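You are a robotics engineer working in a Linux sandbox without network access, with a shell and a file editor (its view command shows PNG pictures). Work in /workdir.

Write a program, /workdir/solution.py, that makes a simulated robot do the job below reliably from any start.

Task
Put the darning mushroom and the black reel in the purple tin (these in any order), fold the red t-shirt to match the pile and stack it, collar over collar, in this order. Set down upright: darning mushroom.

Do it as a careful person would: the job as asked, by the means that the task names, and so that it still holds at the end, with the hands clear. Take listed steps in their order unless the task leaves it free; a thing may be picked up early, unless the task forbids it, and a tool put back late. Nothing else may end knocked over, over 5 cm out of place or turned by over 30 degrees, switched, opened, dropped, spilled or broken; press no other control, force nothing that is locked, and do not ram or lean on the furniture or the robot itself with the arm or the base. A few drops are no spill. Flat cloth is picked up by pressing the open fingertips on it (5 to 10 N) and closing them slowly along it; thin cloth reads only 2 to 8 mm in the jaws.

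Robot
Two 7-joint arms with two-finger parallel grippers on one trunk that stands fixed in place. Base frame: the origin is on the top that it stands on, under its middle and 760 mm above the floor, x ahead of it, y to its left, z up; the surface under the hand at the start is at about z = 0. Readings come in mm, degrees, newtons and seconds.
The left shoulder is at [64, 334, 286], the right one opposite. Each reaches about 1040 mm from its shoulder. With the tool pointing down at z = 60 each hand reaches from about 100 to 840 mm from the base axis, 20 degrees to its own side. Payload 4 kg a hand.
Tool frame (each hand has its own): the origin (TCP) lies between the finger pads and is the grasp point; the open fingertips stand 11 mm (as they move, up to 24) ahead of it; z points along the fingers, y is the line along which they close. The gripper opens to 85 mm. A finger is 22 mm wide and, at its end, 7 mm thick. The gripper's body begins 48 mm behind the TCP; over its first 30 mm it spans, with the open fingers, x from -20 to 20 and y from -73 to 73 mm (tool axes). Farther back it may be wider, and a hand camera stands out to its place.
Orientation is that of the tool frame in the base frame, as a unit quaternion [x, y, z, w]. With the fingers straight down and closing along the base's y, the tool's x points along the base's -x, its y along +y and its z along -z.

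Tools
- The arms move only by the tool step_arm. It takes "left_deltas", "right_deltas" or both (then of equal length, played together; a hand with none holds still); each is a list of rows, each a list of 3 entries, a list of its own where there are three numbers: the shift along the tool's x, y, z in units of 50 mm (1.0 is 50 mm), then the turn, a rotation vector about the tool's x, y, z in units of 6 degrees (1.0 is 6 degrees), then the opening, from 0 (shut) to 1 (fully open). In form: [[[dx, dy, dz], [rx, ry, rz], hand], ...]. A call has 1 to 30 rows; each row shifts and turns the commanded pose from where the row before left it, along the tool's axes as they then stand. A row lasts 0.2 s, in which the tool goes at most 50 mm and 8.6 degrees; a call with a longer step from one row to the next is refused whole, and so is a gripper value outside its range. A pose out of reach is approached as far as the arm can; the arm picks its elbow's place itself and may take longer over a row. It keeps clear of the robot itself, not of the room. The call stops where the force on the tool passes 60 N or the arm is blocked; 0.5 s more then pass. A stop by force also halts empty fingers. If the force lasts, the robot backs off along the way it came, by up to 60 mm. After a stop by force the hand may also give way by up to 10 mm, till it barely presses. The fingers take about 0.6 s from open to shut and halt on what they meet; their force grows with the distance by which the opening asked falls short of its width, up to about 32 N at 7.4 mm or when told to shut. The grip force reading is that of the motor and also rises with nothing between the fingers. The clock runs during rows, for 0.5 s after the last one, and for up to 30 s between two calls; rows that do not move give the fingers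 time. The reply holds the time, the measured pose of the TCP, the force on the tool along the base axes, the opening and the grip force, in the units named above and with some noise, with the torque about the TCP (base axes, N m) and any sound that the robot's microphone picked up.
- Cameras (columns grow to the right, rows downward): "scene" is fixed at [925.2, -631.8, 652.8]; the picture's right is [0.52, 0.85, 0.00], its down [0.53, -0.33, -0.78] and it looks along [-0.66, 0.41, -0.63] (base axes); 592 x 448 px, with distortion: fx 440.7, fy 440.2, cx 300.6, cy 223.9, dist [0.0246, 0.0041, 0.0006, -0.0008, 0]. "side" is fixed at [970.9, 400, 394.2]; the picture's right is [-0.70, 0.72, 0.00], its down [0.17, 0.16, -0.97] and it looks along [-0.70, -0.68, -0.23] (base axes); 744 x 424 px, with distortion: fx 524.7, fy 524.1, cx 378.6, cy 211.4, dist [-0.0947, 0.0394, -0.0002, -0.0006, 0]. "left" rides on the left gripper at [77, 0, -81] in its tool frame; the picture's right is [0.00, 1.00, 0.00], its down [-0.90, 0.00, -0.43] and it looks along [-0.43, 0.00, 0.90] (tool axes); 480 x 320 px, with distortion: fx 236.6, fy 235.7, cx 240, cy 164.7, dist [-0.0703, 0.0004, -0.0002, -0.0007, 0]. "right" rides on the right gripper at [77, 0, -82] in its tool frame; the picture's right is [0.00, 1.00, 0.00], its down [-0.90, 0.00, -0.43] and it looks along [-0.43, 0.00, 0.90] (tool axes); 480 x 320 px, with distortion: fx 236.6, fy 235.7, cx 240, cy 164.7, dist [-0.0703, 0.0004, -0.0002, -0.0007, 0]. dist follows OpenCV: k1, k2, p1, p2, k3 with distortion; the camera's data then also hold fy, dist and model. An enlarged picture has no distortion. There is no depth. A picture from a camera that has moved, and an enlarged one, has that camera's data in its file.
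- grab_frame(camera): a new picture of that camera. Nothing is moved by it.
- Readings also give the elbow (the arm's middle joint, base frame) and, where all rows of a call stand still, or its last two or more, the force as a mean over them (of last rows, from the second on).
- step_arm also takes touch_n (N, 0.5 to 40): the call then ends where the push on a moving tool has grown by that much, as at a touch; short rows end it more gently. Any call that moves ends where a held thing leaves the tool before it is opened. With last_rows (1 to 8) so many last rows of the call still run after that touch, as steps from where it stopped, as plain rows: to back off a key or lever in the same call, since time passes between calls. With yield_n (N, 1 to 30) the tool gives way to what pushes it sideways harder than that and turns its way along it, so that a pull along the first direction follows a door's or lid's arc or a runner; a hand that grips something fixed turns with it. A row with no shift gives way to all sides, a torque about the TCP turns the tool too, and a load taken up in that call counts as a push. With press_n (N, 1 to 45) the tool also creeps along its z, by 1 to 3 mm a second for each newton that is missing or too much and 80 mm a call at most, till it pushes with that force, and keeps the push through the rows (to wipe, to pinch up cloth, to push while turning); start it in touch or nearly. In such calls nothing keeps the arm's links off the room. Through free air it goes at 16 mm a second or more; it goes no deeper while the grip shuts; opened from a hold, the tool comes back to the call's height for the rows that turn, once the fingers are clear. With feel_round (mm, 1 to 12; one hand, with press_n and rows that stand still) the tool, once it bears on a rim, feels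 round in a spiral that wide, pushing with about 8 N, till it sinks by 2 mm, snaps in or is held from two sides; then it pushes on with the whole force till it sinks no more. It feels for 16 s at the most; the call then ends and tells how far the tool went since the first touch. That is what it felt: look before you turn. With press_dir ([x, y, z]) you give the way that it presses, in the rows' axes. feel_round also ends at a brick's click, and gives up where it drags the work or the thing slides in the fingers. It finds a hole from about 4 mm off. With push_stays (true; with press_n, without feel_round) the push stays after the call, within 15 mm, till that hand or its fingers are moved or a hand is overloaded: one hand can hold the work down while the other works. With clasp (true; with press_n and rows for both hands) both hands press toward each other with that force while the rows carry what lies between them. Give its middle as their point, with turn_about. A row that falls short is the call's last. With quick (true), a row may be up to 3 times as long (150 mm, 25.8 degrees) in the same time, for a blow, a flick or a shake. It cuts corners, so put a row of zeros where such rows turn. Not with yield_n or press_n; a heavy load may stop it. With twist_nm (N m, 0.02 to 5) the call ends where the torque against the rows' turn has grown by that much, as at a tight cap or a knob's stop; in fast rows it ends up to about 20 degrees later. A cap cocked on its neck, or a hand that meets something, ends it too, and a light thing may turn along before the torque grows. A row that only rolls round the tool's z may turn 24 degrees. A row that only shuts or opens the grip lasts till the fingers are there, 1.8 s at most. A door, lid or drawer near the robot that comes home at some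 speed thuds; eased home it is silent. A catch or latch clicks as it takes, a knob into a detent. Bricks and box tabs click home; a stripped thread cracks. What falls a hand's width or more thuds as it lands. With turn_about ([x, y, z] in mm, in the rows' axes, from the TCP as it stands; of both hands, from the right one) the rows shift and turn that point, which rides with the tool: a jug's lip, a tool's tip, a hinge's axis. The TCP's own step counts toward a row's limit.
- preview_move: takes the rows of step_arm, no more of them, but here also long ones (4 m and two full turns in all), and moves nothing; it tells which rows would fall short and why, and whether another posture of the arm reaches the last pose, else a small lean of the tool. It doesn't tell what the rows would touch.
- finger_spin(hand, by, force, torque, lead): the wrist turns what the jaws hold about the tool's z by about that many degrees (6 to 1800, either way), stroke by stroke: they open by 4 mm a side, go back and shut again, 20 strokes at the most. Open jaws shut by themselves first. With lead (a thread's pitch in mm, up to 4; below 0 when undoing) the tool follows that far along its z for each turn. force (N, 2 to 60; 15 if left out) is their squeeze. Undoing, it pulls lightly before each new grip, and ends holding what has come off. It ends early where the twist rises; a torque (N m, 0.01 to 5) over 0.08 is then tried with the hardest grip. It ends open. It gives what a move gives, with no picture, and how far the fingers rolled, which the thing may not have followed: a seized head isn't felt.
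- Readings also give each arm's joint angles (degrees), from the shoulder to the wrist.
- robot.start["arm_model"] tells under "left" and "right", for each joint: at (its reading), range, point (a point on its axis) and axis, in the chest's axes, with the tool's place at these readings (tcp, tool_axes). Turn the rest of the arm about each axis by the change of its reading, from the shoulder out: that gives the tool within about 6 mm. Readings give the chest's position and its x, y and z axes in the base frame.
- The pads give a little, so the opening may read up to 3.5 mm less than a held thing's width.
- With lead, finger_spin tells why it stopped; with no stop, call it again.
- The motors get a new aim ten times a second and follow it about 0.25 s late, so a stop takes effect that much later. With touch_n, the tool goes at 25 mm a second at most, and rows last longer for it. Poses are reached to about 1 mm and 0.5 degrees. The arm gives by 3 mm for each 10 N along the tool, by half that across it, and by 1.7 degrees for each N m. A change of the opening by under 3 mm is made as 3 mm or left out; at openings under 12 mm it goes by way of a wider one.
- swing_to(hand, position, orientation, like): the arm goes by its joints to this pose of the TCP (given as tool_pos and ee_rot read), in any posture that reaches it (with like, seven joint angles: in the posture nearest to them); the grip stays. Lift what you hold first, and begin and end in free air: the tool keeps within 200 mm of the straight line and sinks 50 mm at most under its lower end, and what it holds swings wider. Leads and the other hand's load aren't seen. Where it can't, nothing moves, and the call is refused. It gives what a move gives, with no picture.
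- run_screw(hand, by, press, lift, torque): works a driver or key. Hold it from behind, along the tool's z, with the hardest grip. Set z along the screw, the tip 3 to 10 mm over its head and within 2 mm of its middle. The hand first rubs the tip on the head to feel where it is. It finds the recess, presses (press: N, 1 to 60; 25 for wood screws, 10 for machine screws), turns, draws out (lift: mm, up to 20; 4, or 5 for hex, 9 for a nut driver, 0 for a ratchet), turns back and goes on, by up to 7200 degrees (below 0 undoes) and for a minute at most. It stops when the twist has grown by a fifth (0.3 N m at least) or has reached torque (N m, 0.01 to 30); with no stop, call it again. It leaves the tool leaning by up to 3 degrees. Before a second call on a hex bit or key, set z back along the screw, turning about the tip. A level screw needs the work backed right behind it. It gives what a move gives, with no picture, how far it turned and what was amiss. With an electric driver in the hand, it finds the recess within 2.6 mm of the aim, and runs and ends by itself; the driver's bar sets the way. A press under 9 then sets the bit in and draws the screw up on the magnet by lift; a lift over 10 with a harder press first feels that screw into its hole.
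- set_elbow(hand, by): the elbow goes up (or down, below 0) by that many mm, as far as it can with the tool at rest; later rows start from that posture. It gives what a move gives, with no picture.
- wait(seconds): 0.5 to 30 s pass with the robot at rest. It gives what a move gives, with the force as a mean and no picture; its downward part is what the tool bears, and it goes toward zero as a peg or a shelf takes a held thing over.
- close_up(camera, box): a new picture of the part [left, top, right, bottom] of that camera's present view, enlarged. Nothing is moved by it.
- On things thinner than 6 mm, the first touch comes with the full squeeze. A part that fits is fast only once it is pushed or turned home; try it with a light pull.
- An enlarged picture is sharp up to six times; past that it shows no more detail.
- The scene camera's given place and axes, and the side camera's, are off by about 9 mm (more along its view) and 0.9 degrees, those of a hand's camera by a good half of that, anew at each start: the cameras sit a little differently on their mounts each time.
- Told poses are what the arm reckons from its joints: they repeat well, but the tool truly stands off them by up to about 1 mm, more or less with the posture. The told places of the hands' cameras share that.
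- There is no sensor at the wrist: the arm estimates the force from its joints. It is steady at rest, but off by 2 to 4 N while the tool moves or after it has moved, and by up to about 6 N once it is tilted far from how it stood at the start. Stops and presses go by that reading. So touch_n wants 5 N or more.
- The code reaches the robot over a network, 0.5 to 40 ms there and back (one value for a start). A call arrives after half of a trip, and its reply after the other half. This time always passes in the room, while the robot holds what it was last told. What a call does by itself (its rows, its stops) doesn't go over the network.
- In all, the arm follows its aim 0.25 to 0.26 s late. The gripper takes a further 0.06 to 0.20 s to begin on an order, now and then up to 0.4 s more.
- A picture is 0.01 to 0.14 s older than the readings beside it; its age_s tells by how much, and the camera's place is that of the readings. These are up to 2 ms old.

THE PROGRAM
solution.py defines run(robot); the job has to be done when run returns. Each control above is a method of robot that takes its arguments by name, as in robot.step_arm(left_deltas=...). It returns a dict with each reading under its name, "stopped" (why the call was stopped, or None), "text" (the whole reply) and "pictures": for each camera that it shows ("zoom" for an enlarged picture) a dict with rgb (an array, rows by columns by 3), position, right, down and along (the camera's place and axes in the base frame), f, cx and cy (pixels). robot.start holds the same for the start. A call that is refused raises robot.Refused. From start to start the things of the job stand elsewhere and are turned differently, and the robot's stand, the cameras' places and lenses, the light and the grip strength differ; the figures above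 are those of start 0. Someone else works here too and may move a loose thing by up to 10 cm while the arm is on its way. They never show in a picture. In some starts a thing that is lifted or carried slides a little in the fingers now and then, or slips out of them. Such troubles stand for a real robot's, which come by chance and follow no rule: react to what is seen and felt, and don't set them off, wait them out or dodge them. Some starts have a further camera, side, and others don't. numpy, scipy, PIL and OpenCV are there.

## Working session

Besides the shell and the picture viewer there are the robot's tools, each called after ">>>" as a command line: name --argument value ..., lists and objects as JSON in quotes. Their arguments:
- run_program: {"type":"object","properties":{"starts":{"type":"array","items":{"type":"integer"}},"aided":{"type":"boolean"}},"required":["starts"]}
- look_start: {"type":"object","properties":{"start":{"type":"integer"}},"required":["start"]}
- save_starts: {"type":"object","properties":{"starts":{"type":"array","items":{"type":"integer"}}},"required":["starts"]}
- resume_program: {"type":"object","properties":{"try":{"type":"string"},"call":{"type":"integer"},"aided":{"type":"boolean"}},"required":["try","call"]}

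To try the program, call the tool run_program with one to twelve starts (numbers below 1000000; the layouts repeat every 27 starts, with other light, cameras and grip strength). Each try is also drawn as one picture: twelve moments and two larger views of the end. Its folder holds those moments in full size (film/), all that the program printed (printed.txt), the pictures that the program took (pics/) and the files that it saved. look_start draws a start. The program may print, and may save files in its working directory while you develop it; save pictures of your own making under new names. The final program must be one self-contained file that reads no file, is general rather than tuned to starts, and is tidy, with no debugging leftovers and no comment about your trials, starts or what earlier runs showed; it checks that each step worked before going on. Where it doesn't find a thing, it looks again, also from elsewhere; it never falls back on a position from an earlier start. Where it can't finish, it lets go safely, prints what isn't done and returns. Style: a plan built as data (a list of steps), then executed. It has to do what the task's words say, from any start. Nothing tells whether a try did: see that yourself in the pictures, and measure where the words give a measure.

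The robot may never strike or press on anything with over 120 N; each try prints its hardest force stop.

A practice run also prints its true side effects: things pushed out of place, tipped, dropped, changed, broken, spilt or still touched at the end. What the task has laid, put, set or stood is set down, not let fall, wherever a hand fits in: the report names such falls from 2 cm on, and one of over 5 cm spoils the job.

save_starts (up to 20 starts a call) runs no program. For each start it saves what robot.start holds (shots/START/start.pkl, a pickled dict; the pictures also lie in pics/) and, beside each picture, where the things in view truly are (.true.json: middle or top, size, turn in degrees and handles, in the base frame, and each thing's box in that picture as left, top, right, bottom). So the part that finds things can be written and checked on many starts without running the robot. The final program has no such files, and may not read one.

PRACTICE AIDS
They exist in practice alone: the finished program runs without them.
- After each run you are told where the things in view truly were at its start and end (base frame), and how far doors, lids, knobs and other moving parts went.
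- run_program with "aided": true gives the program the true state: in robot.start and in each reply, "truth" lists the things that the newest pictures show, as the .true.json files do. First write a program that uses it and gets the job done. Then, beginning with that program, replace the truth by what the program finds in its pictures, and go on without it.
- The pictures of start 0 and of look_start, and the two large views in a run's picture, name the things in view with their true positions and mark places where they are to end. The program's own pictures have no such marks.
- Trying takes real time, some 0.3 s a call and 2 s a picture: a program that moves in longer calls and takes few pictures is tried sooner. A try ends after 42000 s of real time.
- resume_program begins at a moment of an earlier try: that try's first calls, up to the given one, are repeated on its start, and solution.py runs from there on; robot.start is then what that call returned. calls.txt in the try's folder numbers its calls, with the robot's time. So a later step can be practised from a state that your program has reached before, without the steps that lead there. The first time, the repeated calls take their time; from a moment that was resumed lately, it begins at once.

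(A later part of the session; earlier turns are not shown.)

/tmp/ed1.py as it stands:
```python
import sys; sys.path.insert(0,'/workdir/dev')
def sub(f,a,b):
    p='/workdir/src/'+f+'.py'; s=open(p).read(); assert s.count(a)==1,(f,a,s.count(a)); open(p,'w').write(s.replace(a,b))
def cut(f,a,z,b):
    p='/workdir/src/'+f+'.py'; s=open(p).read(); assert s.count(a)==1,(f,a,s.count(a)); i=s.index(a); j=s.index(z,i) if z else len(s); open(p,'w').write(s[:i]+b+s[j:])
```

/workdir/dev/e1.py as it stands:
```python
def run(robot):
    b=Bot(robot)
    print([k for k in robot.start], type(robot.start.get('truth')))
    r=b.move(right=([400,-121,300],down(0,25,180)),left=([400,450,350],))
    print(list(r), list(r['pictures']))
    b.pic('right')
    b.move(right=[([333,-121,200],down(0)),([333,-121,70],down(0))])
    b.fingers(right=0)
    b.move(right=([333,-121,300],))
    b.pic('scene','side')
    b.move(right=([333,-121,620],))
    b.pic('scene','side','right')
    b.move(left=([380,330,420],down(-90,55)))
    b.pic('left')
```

```bash
cd /workdir; cat src/i_fold*; cat build.sh; cat /tmp/e1.py; cat dev/hooks.py; cat dev/limit.py
```

```text
# ---------------------------------------------------------------- folding and stacking

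SHOULDER_HOLD, SHOULDER_INSET, PAST_HEM, LAY_LEAD, FRONT_SEAM = 66.0, 52.0, 24.0, 11.0, 0.06

# Where along the shirt a side crease is gauged, and how much cloth a fold needs to spare there.
CREASE_GAUGES, FOLD_SLACKS = (70.0, 320.0), (1.0, 13.0)

# How far the shirt may be pulled along before it is halved, lest it end too near the robot, and at what price.
PULLS = ((120.0, 5.0), (0.0, 0.0), (60.0, 3.0), (180.0, 7.0))


def halving_move(frame, edges, hem, pull, drift=0.0):
    """Pulls the shirt along by its shoulders, met at these places of the frame, and turns them over past the hem."""
    holds = {hand: Hold(frame.at(along - SHOULDER_INSET, across), -frame.axis, 0, 4, 12, SHOULDER_INSET, 3.0)
             for hand, (along, across) in zip(HANDS, edges)}
    spots = [{hand: hold.spot + share * pull * frame.axis for hand, hold in holds.items()} for share in (0.1, 1)]
    pulling = [({hand: np.r_[spot, 22] for hand, spot in stage.items()}, 0.0) for stage in spots if pull]
    top, foot = frame.at(np.mean(edges, 0)[0] - SHOULDER_INSET + pull), frame.at(hem + pull) + drift
    axis = unit(top - foot)
    upper, lower = Frame(top, axis), Frame(foot + (SHOULDER_INSET - PAST_HEM) * axis, axis)
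    landings = {hand: np.r_[lower.at(*upper.local(spot) * [-1, 1]), 24] for hand, spot in spots[1].items()}
    return Move(holds, pulling + folding_course(spots[1], landings), -(SHOULDER_INSET + 6) * axis, steadiness=0.008)


def stack_move(frame, edges, collar, crease, desk):
    """Lifts the folded shirt by its shoulders and its hem and lays it on the pile, the crease first."""
    holds, pile, middle = {}, desk.pile, (collar + crease) / 2
    for hand, (along, across) in zip(HANDS, edges):
        holds[hand] = Hold(frame.at(along + SHOULDER_INSET, across), frame.axis, desk.level(frame.at(middle)),
                           7, 12, SHOULDER_INSET, 6.2)
    along, across = np.mean(edges, 0) + [SHOULDER_INSET, 0]
    line = Frame(pile.at(along - middle - LAY_LEAD, across), pile.axis)
    course = laying_course(holds, edges[0][1] - edges[1][1] + 8, line, 1, crease - along, 30, PILE_TOP + 10)
    for (points, _), hanging in zip(course, (1, 1, 1, 1, 0.5, 0)):
        for hand, edge in zip(HANDS, edges):
            points[hand] += (edge[0] + SHOULDER_INSET - along) * np.r_[(1 - hanging) * pile.axis, -hanging]
    return Move(holds, course, -(SHOULDER_INSET + 6) * pile.axis, corners_of(pile, *desk.pile_size), steadiness=0.008)


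class Shirt:
    """Spreads, folds and stacks the red t-shirt; its frame runs from the middle of the hem to the collar."""

    def __init__(self, eyes, desk):
        self.eyes, self.desk, self.hands = eyes, desk, ClothHands(eyes)
        self.spreader = Spreader(self)
        self.expected = ring(desk.shirt_place, 140)
        self.frame = self.hand = self.view = None

    def look(self, z=5.0):
        self.hand, self.view, sheet, mask = self.eyes.inspect(is_red, z, 0.2 * SHIRT_AREA, self.expected)
        cloth = Cloth(sheet, mask, self.view.from_above(sheet, z)[0])
        self.expected = cloth.outline[::len(cloth.outline) // 14]
        return cloth

    def shows_front(self, frame, z=5.0):
        collar = corners_of(Frame(frame.at(NAPE[0] - 45), frame.axis), 170, 200)
        close = self.eyes.close_up(self.hand, self.view, at_level(collar, z))
        return neckline(close, Frame(frame.at(NAPE[0]), frame.axis), z, is_red) > FRONT_SEAM

    def handle(self, moves, cloth, limit):
        move = self.hands.make(moves, cloth, limit)
        if move and move.outcome is not None:
            self.expected = move.outcome
        return move

    def spread(self):
        self.frame = self.spreader.spread()

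    def creases(self, cloth, side):
        """How far from the middle this side is to be creased, given how wide the other side has come out."""
        half = self.desk.pile_size[1] / 2 - 2
        along, across = (self.frame.local(cloth.outline) * [1, -side]).T
        others = np.array([np.median(across[(np.abs(along - u) < 50) & (across > 0)]) for u in CREASE_GAUGES])
        return half + np.where(others < half + 35, (half - others).clip(-7, 10), 0)

    def flap_holds(self, cloth, side, creases, allowance):
        """Holds on what lies beyond the side crease: the sleeve and the hem's corner, or else the farthest bulge."""
        along, across = (self.frame.local(cloth.outline) * [1, side]).T
        beyond = across - np.interp(along, CREASE_GAUGES, creases)

        def hold(u):
            edge = across[np.abs(along - u) < 7].max()
            return Hold(self.frame.at(u, side * (edge - INSET + 2)), -side * left_of(self.frame.axis))

        if beyond.max() < allowance:
            return []
        corner = (across - along).argmax()
        sleeve = np.where(along > 240, across - 0.2 * np.abs(along - 325), 0).argmax()
        if beyond[corner] > 25 and beyond[sleeve] > 25:
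            return [hold(along[sleeve]), hold(along[corner] + 15)]
        farthest = along[beyond > beyond.max() - 4]
        return [hold(max(np.median(farthest), along[corner] + 15))]

    def flap_move(self, holds, creases):
        """Turns the holds over the crease; a sleeve lands higher, as it comes to lie on more cloth."""
        landings = {}
        for hand, hold in holds.items():
            along, across = self.frame.local(hold.spot)
            crease = np.interp(along, CREASE_GAUGES, creases + FOLD_SLACKS)
            place = self.frame.at(along, np.sign(across) * (crease - max(abs(across) - crease, 16)))
            landings[hand] = np.r_[place, 23 if along > 240 else 15]
        stroke = STROKE * next(iter(holds.values())).inward
        spots = {hand: hold.spot for hand, hold in holds.items()}
        return Move(holds, folding_course(spots, landings), stroke, steadiness=0.002)

    def check_length(self, cloth):
        (hem, _), (top, _) = cloth.extent(self.frame)
        if abs(hem - 10) > 40 or abs(top - NECK[0] + 5) > 35:
            raise Untidy("the shirt has shifted")

    def fold_side(self, side):
        for allowance in (20, 20, 22, 28, 34):
            cloth = self.look()
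            self.check_length(cloth)
            creases = self.creases(cloth, side)
            holds = self.flap_holds(cloth, side, creases, allowance)
            if not holds:
                return
            both = [self.flap_move(dict(zip(HANDS, order)), creases) for order in itertools.permutations(holds, 2)]
            single = [self.flap_move({hand: holds[0]}, creases) for hand in HANDS]
            if not (self.handle(both, cloth, 2.5 * FEASIBLE) or self.handle(single, cloth, 6 * FEASIBLE)):
                raise Untidy("a side of the shirt lies out of reach")
        raise Untidy("a side of the shirt does not stay folded in")

    def folded(self, cloth, length):
        """Sets the frame on the folded shirt's middle line; gives its lower and upper end, if it is square."""
        inner = cloth.sheet.distance(opened(cloth.mask, 10)) < 1
        box = rectangle(cloth.sheet, inner)[0]
        axis = toward(heading(self.frame.axis) + wrap(heading(box.axis) - heading(self.frame.axis), 90))
        self.frame = Frame(box.origin - axis * self.frame.local(box.origin)[0], axis)
        least, most = cloth.extent(self.frame)
        size = most - least
        if (np.abs(size - [length, self.desk.pile_size[1]]) > [0.1 * length, 22]).any():
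            raise Untidy("the folded shirt is not of the pile's size")
        if cloth.sheet.area(cloth.mask) < 0.84 * size.prod():
            raise Untidy("the folded shirt is not square")
        return least[0], most[0]

    def shoulder_edges(self, cloth, end):
        """Where the left and the right pinch meet the shoulders, at the frame's upper (1) or lower (-1) end."""
        along, across = (self.frame.local(cloth.points) * [end, 1]).T
        neck = np.percentile(across[along > along.max() - 16], [2, 98]).mean().clip(-9, 9)
        places = neck + SHOULDER_HOLD, neck - SHOULDER_HOLD
        return np.array([(end * along[np.abs(across - place) < 6].max(), place) for place in places])

    def as_held(self, edges, offsets):
        """The edges made as uneven as the two pinches came out, so that the hands carry the shirt without skew."""
        return edges + np.outer((offsets - offsets.mean(0)) @ self.frame.axis, [1, 0])

    def turn_down(self, cloth):
        """Turns the shoulders down onto the hem, which is looked for again on the way since a pull makes it drift."""
        hem, pull = self.folded(cloth, NECK[0] - 10)[0], self.spreader.placer.ending(self.frame)[1]
        edges, plan = self.shoulder_edges(cloth, 1), partial(halving_move, self.frame, hem=hem, pull=pull)
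        end = cloth.outline[self.frame.local(cloth.outline)[:, 0] < hem + 70] + pull * self.frame.axis

        def steer(offsets):
            held = self.as_held(edges, offsets)
            yield plan(held).course, slice(-2)
            drift = self.hands.find_edge(HANDS, end, 8, 10 + pull / 3)
            yield plan(held, drift=0.0 if drift is None else drift).course, slice(-2, None)

        if not self.handle([replace(plan(edges), steer=steer)], cloth, 6 * FEASIBLE):
            raise Untidy("the shoulders lie out of reach")
        self.expected = corners_of(Frame(self.frame.at(hem + pull + 85), self.frame.axis), *self.desk.pile_size)

    def halve(self):
        cloth = self.look(8)
        if np.ptp(cloth.extent(self.frame)[:, 0]) > 0.75 * NECK[0]:
            self.turn_down(cloth)
            cloth = self.look(12)
        self.folded(cloth, self.desk.pile_size[0])

    def stack(self):
        if not self.desk.level(self.expected.mean(0)):
            self.desk.find_pile(corners_of(self.desk.pile, *self.desk.pile_size))
            self.put_on_pile(self.look(12))
        self.frame, half = self.desk.pile, self.desk.pile_size / 2
        for attempt in range(3):
            cloth = self.look(PILE_TOP + 10)
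            if np.abs(cloth.extent(self.desk.pile) - [-half, half]).max() < 22 + 2 * attempt:
                self.folded(cloth, self.desk.pile_size[0])
                return
            if attempt < 2:
                self.put_on_pile(cloth)
        raise Untidy("the shirt does not lie square on the pile")

    def put_on_pile(self, cloth):
        collar, crease = self.folded(cloth, self.desk.pile_size[0])
        edges = self.shoulder_edges(cloth, -1)
        plan = partial(stack_move, self.frame, collar=collar, crease=crease, desk=self.desk)

        def steer(offsets):
            yield plan(self.as_held(edges, offsets)).course, slice(None)

        if not self.handle([replace(plan(edges), steer=steer)], cloth, 6 * FEASIBLE):
            raise Untidy("the folded shirt cannot be carried to the pile")


#!/bin/sh
# usage: build.sh [extra dev files]; with no argument builds the plain program
cd /workdir; cat src/*.py "$@" > solution.py
exec(open('/tmp/ed1.py').read().split('\nsub(')[0].split('\ncut(')[0]) if False else None
def sub(f,a,b):
    p='/workdir/src/'+f+'.py'; s=open(p).read(); assert s.count(a)==1,(f,a,s.count(a)); open(p,'w').write(s.replace(a,b))
def cut(f,a,z,new):
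    p='/workdir/src/'+f+'.py'; s=open(p).read(); assert s.count(a)==1,(f,a,s.count(a)); i=s.index(a); j=s.index(z,i) if z else len(s); open(p,'w').write(s[:i]+new+s[j:])


# ================================================================ development hooks
import builtins, pickle, time, traceback
MOCK = globals().get("MOCK", False)
DEV = dict(n=0, tag="start", job=None, truth=None, t0=time.time(), time=0)
np.set_printoptions(precision=0, suppress=True, linewidth=250)
def log(*a):
    with open("log.txt", "a") as f: builtins.print(*a, file=f)
def ints(v): return np.rint(np.asarray(v, float)).astype(int).tolist()
def print(*a): log("##", *a); builtins.print(*a)
class Spy:
    def __init__(s, robot): s.r = robot; s.start = robot.start; s.Refused = robot.Refused
    def report(s, r, hands, what, t, goals):
        DEV["time"] = r["time"]; parts = []
        for h in hands:
            parts.append(f"{h[0]} {ints(DEV['job'].arms.measured(h, 0)[:6])} F{ints(r[h + '_ft_force'])} g{r[h + '_finger_gap']} j{ints(r[h + '_joint angles'])}".replace(", ", " "))
        log(f"  . {DEV['tag']} t={r['time']} {what} [{time.time() - t:.0f}s]", " | ".join(parts), goals)
        for l in r["text"].split("\n"):
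            if l and not l.startswith(("left_", "right_", "time", "chest")) and "joints allow" not in l: log("  !", l[:260])
    def step_arm(s, **kw):
        if time.time() - DEV["t0"] > DEV.get("limit", 14000): raise RuntimeError("dev time limit")
        t = time.time(); r = s.r.step_arm(**kw); DEV["job"].arms.reply = r
        s.report(r, [h for h in HANDS if h + "_deltas" in kw], f"n{len(kw.get('left_deltas') or kw.get('right_deltas'))}", t, "")
        return r
    def swing_to(s, **kw):
        t = time.time()
        try: r = s.r.swing_to(**kw)
        except s.Refused as e: log("  ! swing refused", kw["hand"], ints(kw["position"]), ints(kw["like"]), str(e)[:200]); raise
        DEV["job"].arms.reply = r; s.report(r, [kw["hand"]], "swing", t, "like" + str(ints(kw["like"])).replace(", ", " "))
        return r
    def preview_move(s, **kw):
        try: r = s.r.preview_move(**kw)
        except s.Refused as e: log("  ! preview refused", str(e)[:200]); raise
        log("  PREVIEW", len(kw.get('left_deltas') or kw.get('right_deltas')), r["text"][:420].replace("\n", " / ")); return r
    def keep(s, r, key, name):
        p = dict(r["pictures"][key]); p["truth"] = r.get("truth"); p["time"] = DEV["time"]
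        cam = name.lstrip("z"); p["gains"] = DEV["job"].eyes.gains[cam]; p["offset"] = np.array(DEV["job"].eyes.offsets.get(cam, np.zeros(3)))
        if DEV["job"]: p["pose"] = {h: moved(DEV["job"].arms.now(h), gap=DEV["job"].arms.gap(h)) for h in HANDS}
        DEV["file"] = f"p{DEV['n']:03d}_{DEV['tag']}_{name}.pkl"
        pickle.dump(p, open(DEV["file"], "wb")); DEV["n"] += 1
        for t in r.get("truth") or []:
            if "centre" in t or "own_corners" in t: DEV.setdefault("things", {})[t["name"]] = t
        return r
    def grab_frame(s, camera): return s.keep(s.r.grab_frame(camera=camera), camera, camera)
    def close_up(s, camera, box): return s.keep(s.r.close_up(camera=camera, box=box), "zoom", "z" + camera)
def snap(*cams):
    for c in cams:
        if c in DEV["spy"].start["pictures"] and not MOCK: DEV["spy"].grab_frame(c)
def hook(cls, name, tag=None, before=None, after=None):
    f = getattr(cls, name)
    def g(*a, **k):
        old = DEV["tag"]; DEV["tag"] = tag or old; t = time.process_time()
        try:
            if before: before(*a, **k)
            r = f(*a, **k); DEV["cpu"] = time.process_time() - t
            if after: after(r, *a, **k)
            return r
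        except Trouble as e:
            if tag: log("  trouble in", name, e)
            raise
        finally: DEV["tag"] = old
    setattr(cls, name, g)
def true(name): return DEV.get("things", {}).get(name, {})
def shirt_truth():
    t = true("red t-shirt")
    return np.array(t["own_corners"] + [t["neck"]], float) if t else None
def true_face():
    C = shirt_truth()
    if C is None: return 0
    cross = lambda a, b, c: (b[0] - a[0]) * (c[1] - a[1]) - (b[1] - a[1]) * (c[0] - a[0])
    return int(np.sign(sum(cross(C[0], C[i], C[i + 1]) for i in (1, 2)) + cross(C[2], C[4], C[3]))) * (1 if MOCK else FACE_SIGN)
FACE_SIGN = -1
def note(**kw): pickle.dump(kw, open(DEV["file"][:-4] + ".note", "wb"))
def after_look(c, shirt, *a):
    C = shirt_truth(); note(outline=c.outline)
    log(f"LOOK {DEV['file']} t={DEV['time']} wall={time.time() - DEV['t0']:.0f} spread {c.spread:.2f} truth", None if C is None else ints(C), true("red t-shirt").get("lies_open"), true("red t-shirt").get("top_z"))
hook(Job, "__init__", after=lambda r, job, robot: DEV.update(job=job))
def after_desk(r, d, eyes, tin):
    log("DESK", ints(d.pile.origin), ints(heading(d.pile.axis)), ints(d.pile_size), "true", true("folded yellow t-shirt").get("centre"), true("folded yellow t-shirt").get("yaw"), "places", len(d.places))
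    pickle.dump(dict(corner=d.sheet.corner, clear=d.clearances.astype("f2"), pile=(d.pile.origin, d.pile.axis), size=d.pile_size, places=d.places), open("desk.note", "wb"))
hook(Desk, "__init__", "desk", after=after_desk)
hook(Desk, "find_pile", "pile")
hook(Tin, "look_for", "things")
hook(Tin, "approach", "approach")
hook(Tin, "stow", "stow")
hook(Tin, "track", after=lambda r, tin, v: log("TIN", DEV["file"], ints(tin.frame.origin), ints(heading(tin.frame.axis)), "true", true("purple tin").get("centre"), true("purple tin").get("yaw")))
hook(Tin, "locate", after=lambda r, tin, t, v, near, radius: log("FIND", DEV["file"], t.name, r, ints(tin.places.get(t, [0, 0])), round(float(t.find(v, tin.places[t], 15, tin.level(tin.places[t]))[1]), 2) if r else "", "true", true(t.name).get("centre"), true(t.name).get("tilt")))
hook(Shirt, "look", "look", after=after_look)
hook(Eyes, "calibrate", "cal", after=lambda r, e: log("CAL", {h: ints(o) for h, o in e.offsets.items()}))
hook(Cloth, "recognise", after=lambda r, c: log("LIE", r[0] and (LIES.index(r[0]), ints(r[1].origin), ints(heading(r[1].axis)), round(float(c.fit(r[0])[0]), 1), list(c.corners(*r)))))
def after_verdict(r, s, c, f):
    e = PATTERN_SHEET.read(LIES[0].errors, f.local(c.outline))
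    log("VERDICT", r, f"doubts {s.doubts} rough {c.roughness(f):.2f} (mean {e.mean():.1f} p96 {np.percentile(e, 96):.0f} ridges {c.ridges():.2f}) side {s.placer.side_cost(f):.1f} end {s.placer.ending(f)[0]:.1f} least {s.placer.least_cost:.1f}")
hook(Spreader, "can_be_folded", after=after_verdict)
_neckline = neckline
def neckline(view, nape, z, colour):
    r = _neckline(view, nape, z, colour); log("NECK", DEV["file"], round(float(r), 3), "true face", true_face() if colour is is_red else "")
    if colour is is_red: note(nape=(nape.origin, nape.axis), z=z, face=true_face())
    if MOCK: return float(true_face() == -1) if colour is is_red else float(nape.axis @ MOCK_COLLAR > 0)
    return r
hook(Shirt, "shows_front", "face")
def before_folded(s, c, length): log("FOLDED", ints(length), ints(c.extent(s.frame)), "pile", ints(c.extent(s.desk.pile)), "area", ints(c.sheet.area(c.mask) / 100), "ridges", round(float(c.ridges()), 2))
hook(Shirt, "folded", before=before_folded, after=lambda r, s, c, length: log("   ->", ints(s.frame.origin), ints(heading(s.frame.axis)), ints(c.extent(s.frame)), "fill", round(float(c.sheet.area(c.mask) / np.ptp(c.extent(s.frame), axis=0).prod()), 2)))
hook(Shirt, "stack", after=lambda r, s: MOCK or s.eyes.close_up(s.hand, s.view, at_level(corners_of(s.desk.pile, 290, 260), PILE_TOP)))
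hook(Placer, "__init__", after=lambda r, p, *a: log("PLACER cpu", round(DEV["cpu"], 1), "least", round(float(p.least_cost), 1)))
hook(Placer, "ending", "rate")
hook(ClothHands, "choose", after=lambda m, *a: DEV["tag"] != "rate" and log("CHOSE", m and f"cost {m.cost:.1f} span {m.span:.0f} " + " ".join(f"{h} {ints(o.spot)} in {ints(heading(o.inward))} -> {ints(m.path[-1][h][:3])}" for h, o in m.holds.items()) + f" stroke {ints(heading(m.stroke))}", f"cpu {DEV['cpu']:.1f}"))
hook(ClothHands, "correction", after=lambda r, s, hand, hold, cloth: (note(spot=hold.spot + r, inward=hold.inward, outline=cloth.outline + r), log("CORR", DEV["file"], ints(r))))
hook(ClothHands, "find_edge", after=lambda r, s, hands, edge, z, reach: len(hands) > 1 and (note(outline=edge + (0 if r is None else r), edge=edge), log("DRIFT", DEV["file"], None if r is None else ints(r))))
hook(ClothHands, "pinch", "pinch", before=lambda s, holds, poses, c: log("PINCH", {h: (o.thickness, o.least_gap) for h, o in holds.items()}), after=lambda r, s, holds, poses, c: snap(*holds))
hook(ClothHands, "stretch", "stretch", after=lambda r, s, span: log("STRETCH", ints(span), "->", ints(r)))
hook(ClothHands, "perform", "carry")
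hook(ClothHands, "get_ready", "ready", after=lambda r, *a: r or log("NOT READY"))
hook(ClothHands, "let_go", "letgo", before=lambda s, hands, stroke: snap("scene", *hands), after=lambda r, s, hands, stroke: snap(*hands))
hook(Job, "let_go", "recover", before=lambda job: snap("scene", "side"))
for _n in ("drags", "relayings"): hook(Spreader, _n, before=lambda *a, _n=_n: log("TRY", _n))
for _n in ("fold_side", "halve", "stack"): hook(Shirt, _n, before=lambda s, *a, _n=_n: log("STEP", _n, *a))
_run = run
def run(robot):
    DEV["spy"] = Spy(robot)
    if "setup" in globals(): setup(robot)
    try: _run(DEV["spy"])
    except Exception: log(traceback.format_exc()); builtins.print(traceback.format_exc()[-600:])
    DEV["tag"] = "end"; snap("scene", "side"); log("END t", DEV["time"], "wall", round(time.time() - DEV["t0"]))

def tips_log(what, holds):
    arms = DEV["job"].arms
    log("TIPS", what, " | ".join(f"{h} z{np.round(o.heights(moved(arms.now(h), gap=arms.gap(h))), 1).tolist()} cmd{np.round(o.heights(arms.pose[h]), 1).tolist()} pitch {arms.now(h)[TILT] @ o.inward:.1f} lean {arms.now(h)[TILT] @ left_of(o.inward):.0f} F{arms.force(h)[2]:.0f} g{arms.gap(h)}" for h, o in holds.items()))
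hook(ClothHands, "press_on", after=lambda r, s, holds, poses, force: log("SEAT", {h: np.round(o.heights(r[h]) + GIVE * force, 1).tolist() for h, o in holds.items()}))
hook(ClothHands, "pinch", after=lambda r, s, holds, poses, c: tips_log("shut", holds))
DEV["limit"] = 19500
```

```bash
cd /workdir; cat /tmp/t2.py; python3 /tmp/t2.py 2>&1 | tail -70
```

```text
import sys,re,glob,pickle; sys.path.insert(0,'/workdir/dev')
from S import *
U=(30,70,140,220,290,330,385)
print(U)
for r in sorted(glob.glob('runs/027_start*')):
    on=False;step=''
    for l in open(r+'/log.txt'):
        if l.startswith('LIE (0'): m=re.match(r'LIE \(0, (\[.*?\]), (-?\d+)',l); fr=S.Frame(np.array(eval(m[1]),float),S.toward(int(m[2])))
        if l.startswith('STEP'): on=True; step=''.join(l.split()[1:]).replace('fold_','')
        if l.startswith('TRY'): on=False
        if l.startswith('CHOSE cost') and on and 'side' in step: print('        move',[ (h[0],np.rint(fr.local(np.array(eval(a)))).astype(int).tolist(),np.rint(fr.local(np.array(eval(b))[:2])).astype(int).tolist()) for h,a,i,b in re.findall(r'(left|right) (\[.*?\]) in (-?\d+) -> (\[.*?\])',l)])
        if l.startswith('LOOK') and on and step!='stack':
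            o=fr.local(pickle.load(open(r+'/'+l.split()[1][:-4]+'.note','rb'))['outline'])
            if np.ptp(o[:,0])<330: continue
            L=[int(o[abs(o[:,0]-u)<6,1].max()) if (abs(o[:,0]-u)<6).any() else 0 for u in U]; R=[int(-o[abs(o[:,0]-u)<6,1].min()) if (abs(o[:,0]-u)<6).any() else 0 for u in U]
            t=np.array(eval(re.search(r'truth (\[\[.*\]\])',l)[1]))[:,:2]
            print(r[-4:],l.split()[1][:4],step.ljust(7),'L',L,'R',R,'W' if step=='halve' else '',[a+b for a,b in zip(L,R)] if step=='halve' else '','hem',int(o[:,0].min()),np.rint(fr.local(t[:2])).astype(int).tolist())
        move [('r', [307, -182], [317, -39])]
1088 p124 side-1  L [79, 83, 87, 90, 87, 86, 84] R [153, 143, 115, 111, 109, 111, 111]   hem -1 [[23, -153], [21, 23]]
        move [('r', [41, -131], [41, -72])]
1088 p130 side-1  L [78, 83, 87, 90, 86, 86, 84] R [108, 114, 118, 115, 111, 112, 111]   hem -2 [[21, -49], [21, 23]]
1088 p131 halve   L [79, 83, 88, 89, 87, 86, 84] R [107, 112, 117, 113, 110, 111, 110] W [186, 195, 205, 202, 197, 197, 194] hem 0 [[21, -49], [21, 23]]
1091 p067 side1   L [159, 158, 159, 156, 185, 168, 161] R [156, 158, 154, 151, 188, 189, 164]   hem 2 [[15, -160], [9, 158]]
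        move [('l', [22, 139], [12, 45]), ('r', [288, 164], [283, 45])]
1091 p080 side1   L [91, 94, 101, 102, 109, 110, 111] R [162, 160, 154, 149, 186, 181, 160]   hem -4 [[16, -165], [10, 35]]
        move [('r', [352, 91], [352, 90])]
1091 p089 side1   L [92, 95, 102, 103, 108, 109, 114] R [161, 161, 153, 148, 187, 182, 157]   hem -4 [[19, -166], [11, 33]]
        move [('r', [399, 95], [399, 91])]
1091 p098 side1   L [92, 94, 102, 105, 112, 113, 112] R [163, 161, 153, 146, 187, 178, 153]   hem -3 [[20, -167], [12, 33]]
1091 p101 side-1  L [93, 95, 103, 106, 111, 114, 113] R [164, 160, 152, 147, 186, 177, 154]   hem -3 [[20, -167], [12, 33]]
        move [('r', [311, -164], [304, -24])]
1091 p110 side-1  L [91, 96, 103, 106, 111, 114, 113] R [154, 142, 108, 97, 86, 85, 82]   hem -4 [[47, -160], [12, 32]]
        move [('r', [48, -136], [40, -36])]
1091 p116 side-1  L [91, 94, 101, 104, 109, 110, 109] R [96, 100, 100, 103, 92, 91, 86]   hem -2 [[35, -33], [12, 32]]
1091 p117 halve   L [89, 94, 99, 104, 107, 110, 109] R [96, 98, 100, 101, 92, 89, 86] W [185, 192, 199, 205, 199, 199, 195] hem 0 [[35, -33], [12, 32]]
1091 p120 halve   L [89, 94, 99, 104, 107, 110, 109] R [98, 100, 102, 103, 94, 91, 86] W [187, 194, 201, 207, 201, 201, 195] hem -2 [[35, -33], [12, 32]]
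1091 p190 side1   L [157, 157, 155, 153, 191, 201, 161] R [156, 158, 160, 160, 182, 196, 176]   hem 1 [[16, -156], [16, 156]]
        move [('l', [32, 136], [22, 47]), ('r', [357, 194], [356, 8])]
1091 p202 side1   L [85, 89, 93, 91, 93, 93, 95] R [160, 158, 158, 158, 178, 192, 172]   hem -4 [[17, -160], [10, 30]]
1091 p204 side-1  L [86, 90, 92, 90, 92, 94, 96] R [161, 159, 159, 157, 179, 193, 175]   hem -6 [[17, -160], [10, 30]]
        move [('r', [361, -179], [362, -20])]
1091 p210 side-1  L [85, 89, 93, 89, 91, 93, 93] R [118, 114, 108, 102, 94, 94, 90]   hem -4 [[12, -84], [10, 30]]
        move [('r', [27, -96], [20, -76])]
1091 p217 side-1  L [81, 85, 89, 87, 89, 89, 89] R [98, 110, 112, 106, 100, 98, 94]   hem -6 [[15, -66], [10, 26]]
1091 p218 halve   L [82, 86, 88, 86, 88, 90, 90] R [95, 109, 111, 105, 99, 97, 93] W [177, 195, 199, 191, 187, 187, 183] hem -3 [[15, -66], [10, 26]]
1091 p224 halve   L [0, 111, 109, 101, 97, 91, 85] R [0, 78, 94, 94, 90, 92, 96] W [0, 189, 203, 195, 187, 183, 181] hem 49 [[57, -42], [64, 59]]
1092 p102 side1   L [159, 159, 160, 163, 183, 183, 174] R [159, 156, 153, 155, 192, 190, 172]   hem 0 [[-3, -159], [-6, 157]]
        move [('r', [319, 165], [320, 49])]
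1092 p109 side1   L [140, 133, 126, 116, 108, 105, 97] R [159, 155, 152, 154, 191, 189, 164]   hem 0 [[-2, -159], [-4, 130]]
        move [('r', [20, 121], [15, 64])]
1092 p116 side1   L [100, 107, 118, 118, 109, 105, 96] R [155, 152, 149, 153, 191, 189, 161]   hem 0 [[-3, -155], [15, 51]]
        move [('r', [177, 100], [167, 83])]
1092 p123 side1   L [101, 107, 107, 108, 106, 105, 97] R [156, 153, 149, 153, 191, 189, 160]   hem 1 [[-3, -155], [12, 56]]
1092 p125 side-1  L [101, 106, 107, 108, 106, 105, 97] R [156, 153, 149, 153, 191, 189, 160]   hem 1 [[-3, -155], [12, 56]]
        move [('r', [346, -171], [354, -22])]
1092 p132 side-1  L [101, 106, 108, 110, 108, 106, 98] R [156, 148, 127, 86, 82, 80, 75]   hem 1 [[24, -159], [12, 53]]
        move [('r', [48, -134], [48, -38])]
1092 p138 side-1  L [100, 107, 109, 110, 108, 106, 98] R [94, 99, 94, 89, 83, 79, 75]   hem 1 [[32, -35], [11, 50]]
1092 p140 halve   L [100, 106, 109, 111, 108, 106, 97] R [92, 99, 94, 89, 83, 79, 74] W [192, 205, 203, 200, 191, 185, 171] hem 2 [[32, -35], [11, 50]]
1095 p182 side1   L [153, 159, 158, 159, 202, 191, 172] R [150, 152, 157, 160, 189, 215, 171]   hem -1 [[-1, -143], [50, 133]]
        move [('l', [51, 138], [43, 42]), ('r', [288, 181], [280, 28])]
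1095 p192 side1   L [79, 84, 86, 89, 89, 87, 85] R [151, 153, 156, 159, 189, 214, 170]   hem -3 [[-1, -143], [23, 25]]
1095 p194 side-1  L [81, 86, 88, 91, 90, 87, 85] R [150, 152, 156, 159, 189, 215, 168]   hem -5 [[-1, -143], [23, 25]]
        move [('r', [346, -198], [355, -16])]
1095 p201 side-1  L [80, 86, 89, 91, 91, 88, 88] R [110, 108, 104, 97, 102, 105, 107]   hem -6 [[8, -81], [24, 24]]
1095 p202 halve   L [81, 87, 89, 92, 91, 89, 89] R [108, 106, 103, 96, 101, 104, 106] W [189, 193, 192, 188, 192, 193, 195] hem -6 [[8, -81], [24, 24]]
1096 p095 side1   L [156, 158, 157, 157, 195, 225, 149] R [161, 159, 159, 154, 200, 211, 186]   hem 0 [[10, -155], [10, 143]]
        move [('l', [320, 205], [313, 4]), ('r', [30, 134], [24, 52])]
1096 p105 side1   L [81, 88, 98, 106, 104, 105, 103] R [159, 160, 159, 155, 199, 207, 183]   hem -2 [[10, -155], [37, 26]]
1096 p106 side-1  L [81, 90, 98, 107, 105, 106, 103] R [160, 159, 159, 154, 199, 208, 180]   hem -3 [[10, -155], [37, 26]]
        move [('l', [25, -139], [16, -47]), ('r', [335, -187], [336, -8])]
1096 p116 side-1  L [83, 92, 100, 109, 108, 110, 107] R [79, 83, 84, 83, 84, 87, 88]   hem -4 [[21, 3], [36, 27]]
1096 p117 halve   L [84, 91, 101, 109, 109, 110, 108] R [78, 83, 84, 83, 85, 86, 87] W [162, 174, 185, 192, 194, 196, 195] hem -5 [[21, 3], [36, 27]]
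1100 p080 side1   L [158, 157, 160, 161, 179, 172, 165] R [160, 161, 161, 161, 190, 203, 176]   hem 0 [[1, -156], [12, 158]]
        move [('l', [305, 161], [312, 36]), ('r', [26, 137], [15, 46])]
1100 p090 side1   L [93, 97, 98, 94, 89, 87, 81] R [160, 160, 160, 159, 188, 202, 176]   hem -2 [[1, -156], [11, 39]]
1100 p092 side-1  L [95, 98, 98, 94, 90, 87, 82] R [159, 158, 159, 159, 187, 200, 175]   hem -2 [[1, -156], [11, 39]]
        move [('r', [332, -179], [342, -36])]
1100 p099 side-1  L [95, 98, 99, 96, 90, 87, 83] R [115, 110, 105, 102, 96, 97, 95]   hem -9 [[-2, -75], [12, 39]]
        move [('r', [15, -95], [10, -69])]
1100 p105 side-1  L [91, 95, 96, 93, 90, 87, 83] R [97, 100, 104, 103, 98, 98, 97]   hem -6 [[6, -48], [9, 36]]
1100 p106 halve   L [90, 95, 95, 93, 90, 87, 82] R [96, 100, 103, 102, 97, 98, 96] W [186, 195, 198, 195, 187, 185, 178] hem -5 [[6, -48], [9, 36]]
1100 p238 side1   L [161, 160, 160, 163, 196, 187, 165] R [158, 160, 161, 159, 186, 191, 177]   hem 6 [[11, -152], [8, 164]]
        move [('l', [24, 140], [17, 39]), ('r', [295, 174], [300, 32])]
1100 p248 side1   L [78, 80, 82, 82, 78, 77, 75] R [157, 161, 162, 158, 185, 191, 179]   hem 3 [[11, -152], [20, 5]]
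1100 p251 side-1  L [78, 80, 82, 83, 78, 77, 76] R [158, 160, 162, 159, 185, 188, 179]   hem 2 [[11, -152], [20, 5]]
        move [('r', [325, -166], [334, -59])]
```

```bash
cd /workdir; cat /tmp/h2.py; cat /tmp/h3.py; cat /tmp/t5.py; cat /tmp/t4.py; ls shots | tr '\n' ' '; ls runs | grep 027
```

```text
import sys; sys.path.insert(0,'/workdir/dev')
from t_place import *
def setup2(i,run='014'):
    st=pickle.load(open(f'/workdir/shots/{i}/start.pkl','rb')); pl=S.Planner(st); r=f'/workdir/runs/{run}_start{i}'
    N=pickle.load(open(r+'/desk.note','rb')); d=S.Desk.__new__(S.Desk); d.eyes=types.SimpleNamespace(planner=pl,arms=None); d.pile=S.Frame(*N['pile']); d.pile_size=N['size']
    d.sheet=S.Sheet(N['corner']+800,800,4.); d.clearances=N['clear'].astype('f4'); d.places=N['places']; pl.heights=d.heights; return d,S.ClothHands(d.eyes)
if __name__=='__main__':
  d,H=setup2(int(sys.argv[1])); P=S.Placer.__new__(S.Placer); P.desk,P.hands,P.planner=d,H,H.planner
  ys=np.arange(-330,121,30); print('          ',*['%5d'%y for y in ys])
  for a in range(-60,61,15):
    for x in map(int,sys.argv[2].split(',')):
        row=[]
        for y in ys:
            fr=S.Frame(d.pile.at(x-404,y-280),S.toward(S.heading(d.pile.axis)+a)); sc=P.side_cost(fr)
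            if sc>4: row.append('    .'); continue
            m=H.choose([S.hem_move(fr,(0,0),440)],40); s=H.choose([S.stack_move(fr,(433,433),212,440,d)],40)
            row.append('%2s/%-2s'%tuple('--' if k is None else round(k.cost) for k in (m,s)))
        if any('/' in r for r in row): print('a%4d x%4d'%(a,x),*row)
import sys; sys.path.insert(0,'/tmp'); from h2 import *
for i in map(int,sys.argv[1:]):
    d,H=setup2(i,'016'); t=time.time(); P=S.Placer(d,H); print('start',i,'cpu',round(time.time()-t),'least',round(P.least_cost,1))
    a0=S.heading(d.pile.axis); I=lambda v:np.rint(v).astype(int).tolist(); D=lambda p:I(d.pile.local(p)+[404,280]); A=lambda v:I(S.wrap(S.heading(v)-a0))
    c=lambda m:m and round(m.cost,1)
    for sm in (True,False):
      print(' smooth',sm)
      for r in sorted(P.relays,key=lambda r:P.rankings[r,sm][0][0])[:3]:
        k,fr=P.rankings[r,sm][0]; res=r.result(fr)
        print('  ',' '.join(f'{n[0]}{s:+d}' for n,s in r.pair),'f%+d'%r.face,'rank %.1f'%k,'shirt',D(res.origin),A(res.axis),*(('quick %.1f'%P.folding_cost(res),'side %.1f'%P.side_cost(res),'end %.1f pull %d'%(e:=P.ending(res)),c(H.choose([S.halving_move(res,[(434,66),(434,-66)],0,e[1])],99)),c(H.choose([S.stack_move(S.Frame(res.at(e[1]),res.axis),[(-24,66),(-24,-66)],-30,193,d)],99))) if r.finishes else ()))
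import sys,re,glob,pickle; sys.path.insert(0,'/workdir/dev')
from S import *
ims=[]
Y0,W0=float(sys.argv[1]),float(sys.argv[2])
def tops(rgb):
    warm, yellow, bright = S.tints(rgb)
    wood = S.between(warm, W0, 0.8) & (yellow > Y0)
    return wood, S.between(warm, -0.1, 0.22) & S.between(yellow, -0.12, 0.36) & (bright > 0.45 * np.median(bright))
if Y0: S.table_tops=tops
for r in sorted(glob.glob('runs/027_start*')):
    s=int(r[-4:]); N=pickle.load(open(r+'/desk.note','rb')); sh=S.Sheet(N['corner']+800,800,4.); pile=S.Frame(*N['pile'])
    fs=sorted(glob.glob(r+'/p0[0-3]*_desk_[lr]*.pkl'))[-2:]; fp=[f for f in sorted(glob.glob(r+'/p0[0-3]*_pile_[lr]*.pkl'))][-1:]
    V=[view(f) for f in fp+fs]
    d=S.Desk.__new__(S.Desk); d.pile,d.pile_size,d.sheet=pile,N['size'],sh
    m=re.match(r'TIN \S+ (\[.*?\]) (-?\d+)',[l for l in open(r+'/log.txt') if l.startswith('TIN')][-1]); tin=dict(centre=eval(m[1]),yaw=int(m[2]))
    d.tin=types.SimpleNamespace(frame=S.Frame(np.array(tin['centre'][:2]),S.toward(tin['yaw']))); d.eyes=types.SimpleNamespace(planner=S.Planner(pickle.load(open(f'shots/{s%27}/start.pkl','rb'))))
    free=d.free_ground(V); cl=sh.distance(~free & (d.overhang(sh.points) < -10))
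    X,Y=np.meshgrid(np.arange(-300,600,3.),np.arange(-700,500,3.),indexing='ij'); pts=pile.origin+(X-404)[...,None]*pile.axis+(Y-280)[...,None]*S.left_of(pile.axis)
    rgb=np.zeros(sh.points.shape[:2]+(3,),'f4')
    for v in V: a,seen=v.from_above(sh,0); rgb[seen]=a[seen]
    im=np.dstack([sh.read(rgb[...,k],pts) for k in range(3)]); c=sh.read(cl,pts); im*=min(2,110/np.median(im[c>0].max(-1))); im[abs(c)<3]=(0,255,0)
    ims.append(label(im.clip(0,255).astype('u1'),str(s)))
    if s in (1080,1092):
        w,y,b=S.tints(V[2].from_above(sh,0)[0]); m=(np.linalg.norm(pile.local(sh.points)+[404,280]-[130,-20],axis=-1)<90); print(s,np.percentile(w[m],[1,10,50]).round(2),np.percentile(y[m],[1,10,50]).round(2))
show(ims,4,.8)
import sys,re,glob,pickle; sys.path.insert(0,'/workdir/dev')
from S import *
ims=[]
for s in (1080,1092,1082,1091):
    r=f'runs/027_start{s}'; N=pickle.load(open(r+'/desk.note','rb')); sh=S.Sheet(N['corner']+800,800,4.); pile=S.Frame(*N['pile'])
    X,Y=np.meshgrid(np.arange(-300,700,2.),np.arange(-800,600,2.),indexing='ij'); pts=pile.origin+(X-404)[...,None]*pile.axis+(Y-280)[...,None]*S.left_of(pile.axis)
    c=sh.read(N['clear'].astype('f4'),pts); im=np.dstack([(c>0)*120+(c>24)*60]*3).astype('u1'); P=lambda p:tuple(int(v) for v in (((pile.local(np.array(p[:2],float))+[404,280]-[-300,-800])/2)[::-1]))
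    for l in open(r+'/log.txt'):
        if l.startswith('CHOSE cost'):
            m=re.findall(r'(left|right) (\[.*?\]) in (-?\d+) -> (\[.*?\])',l); span=int(l.split()[4]); ax=-S.toward(int(l.split('stroke')[1].split()[0]))
            if span:
                d={292:440+175,460:340+175,339:400+175,470:330+75,290:430+75}.get(span,500); a,b=[np.array(eval(x[3])[:2]) for x in m]
                cv2.line(im,P(a),P(b),(0,255,0),1); cv2.line(im,P(a+d*ax),P(b+d*ax),(255,0,0),1)
    ims.append(label(im,str(s)))
show(ims,2,1)
0 1 10 11 12 13 14 15 16 17 18 19 2 20 21 22 23 24 25 26 3 4 5 6 7 8 9 027_start1080
027_start1082
027_start1083
027_start1084
027_start1085
027_start1087
027_start1088
027_start1091
027_start1092
027_start1095
027_start1096
027_start1100
```

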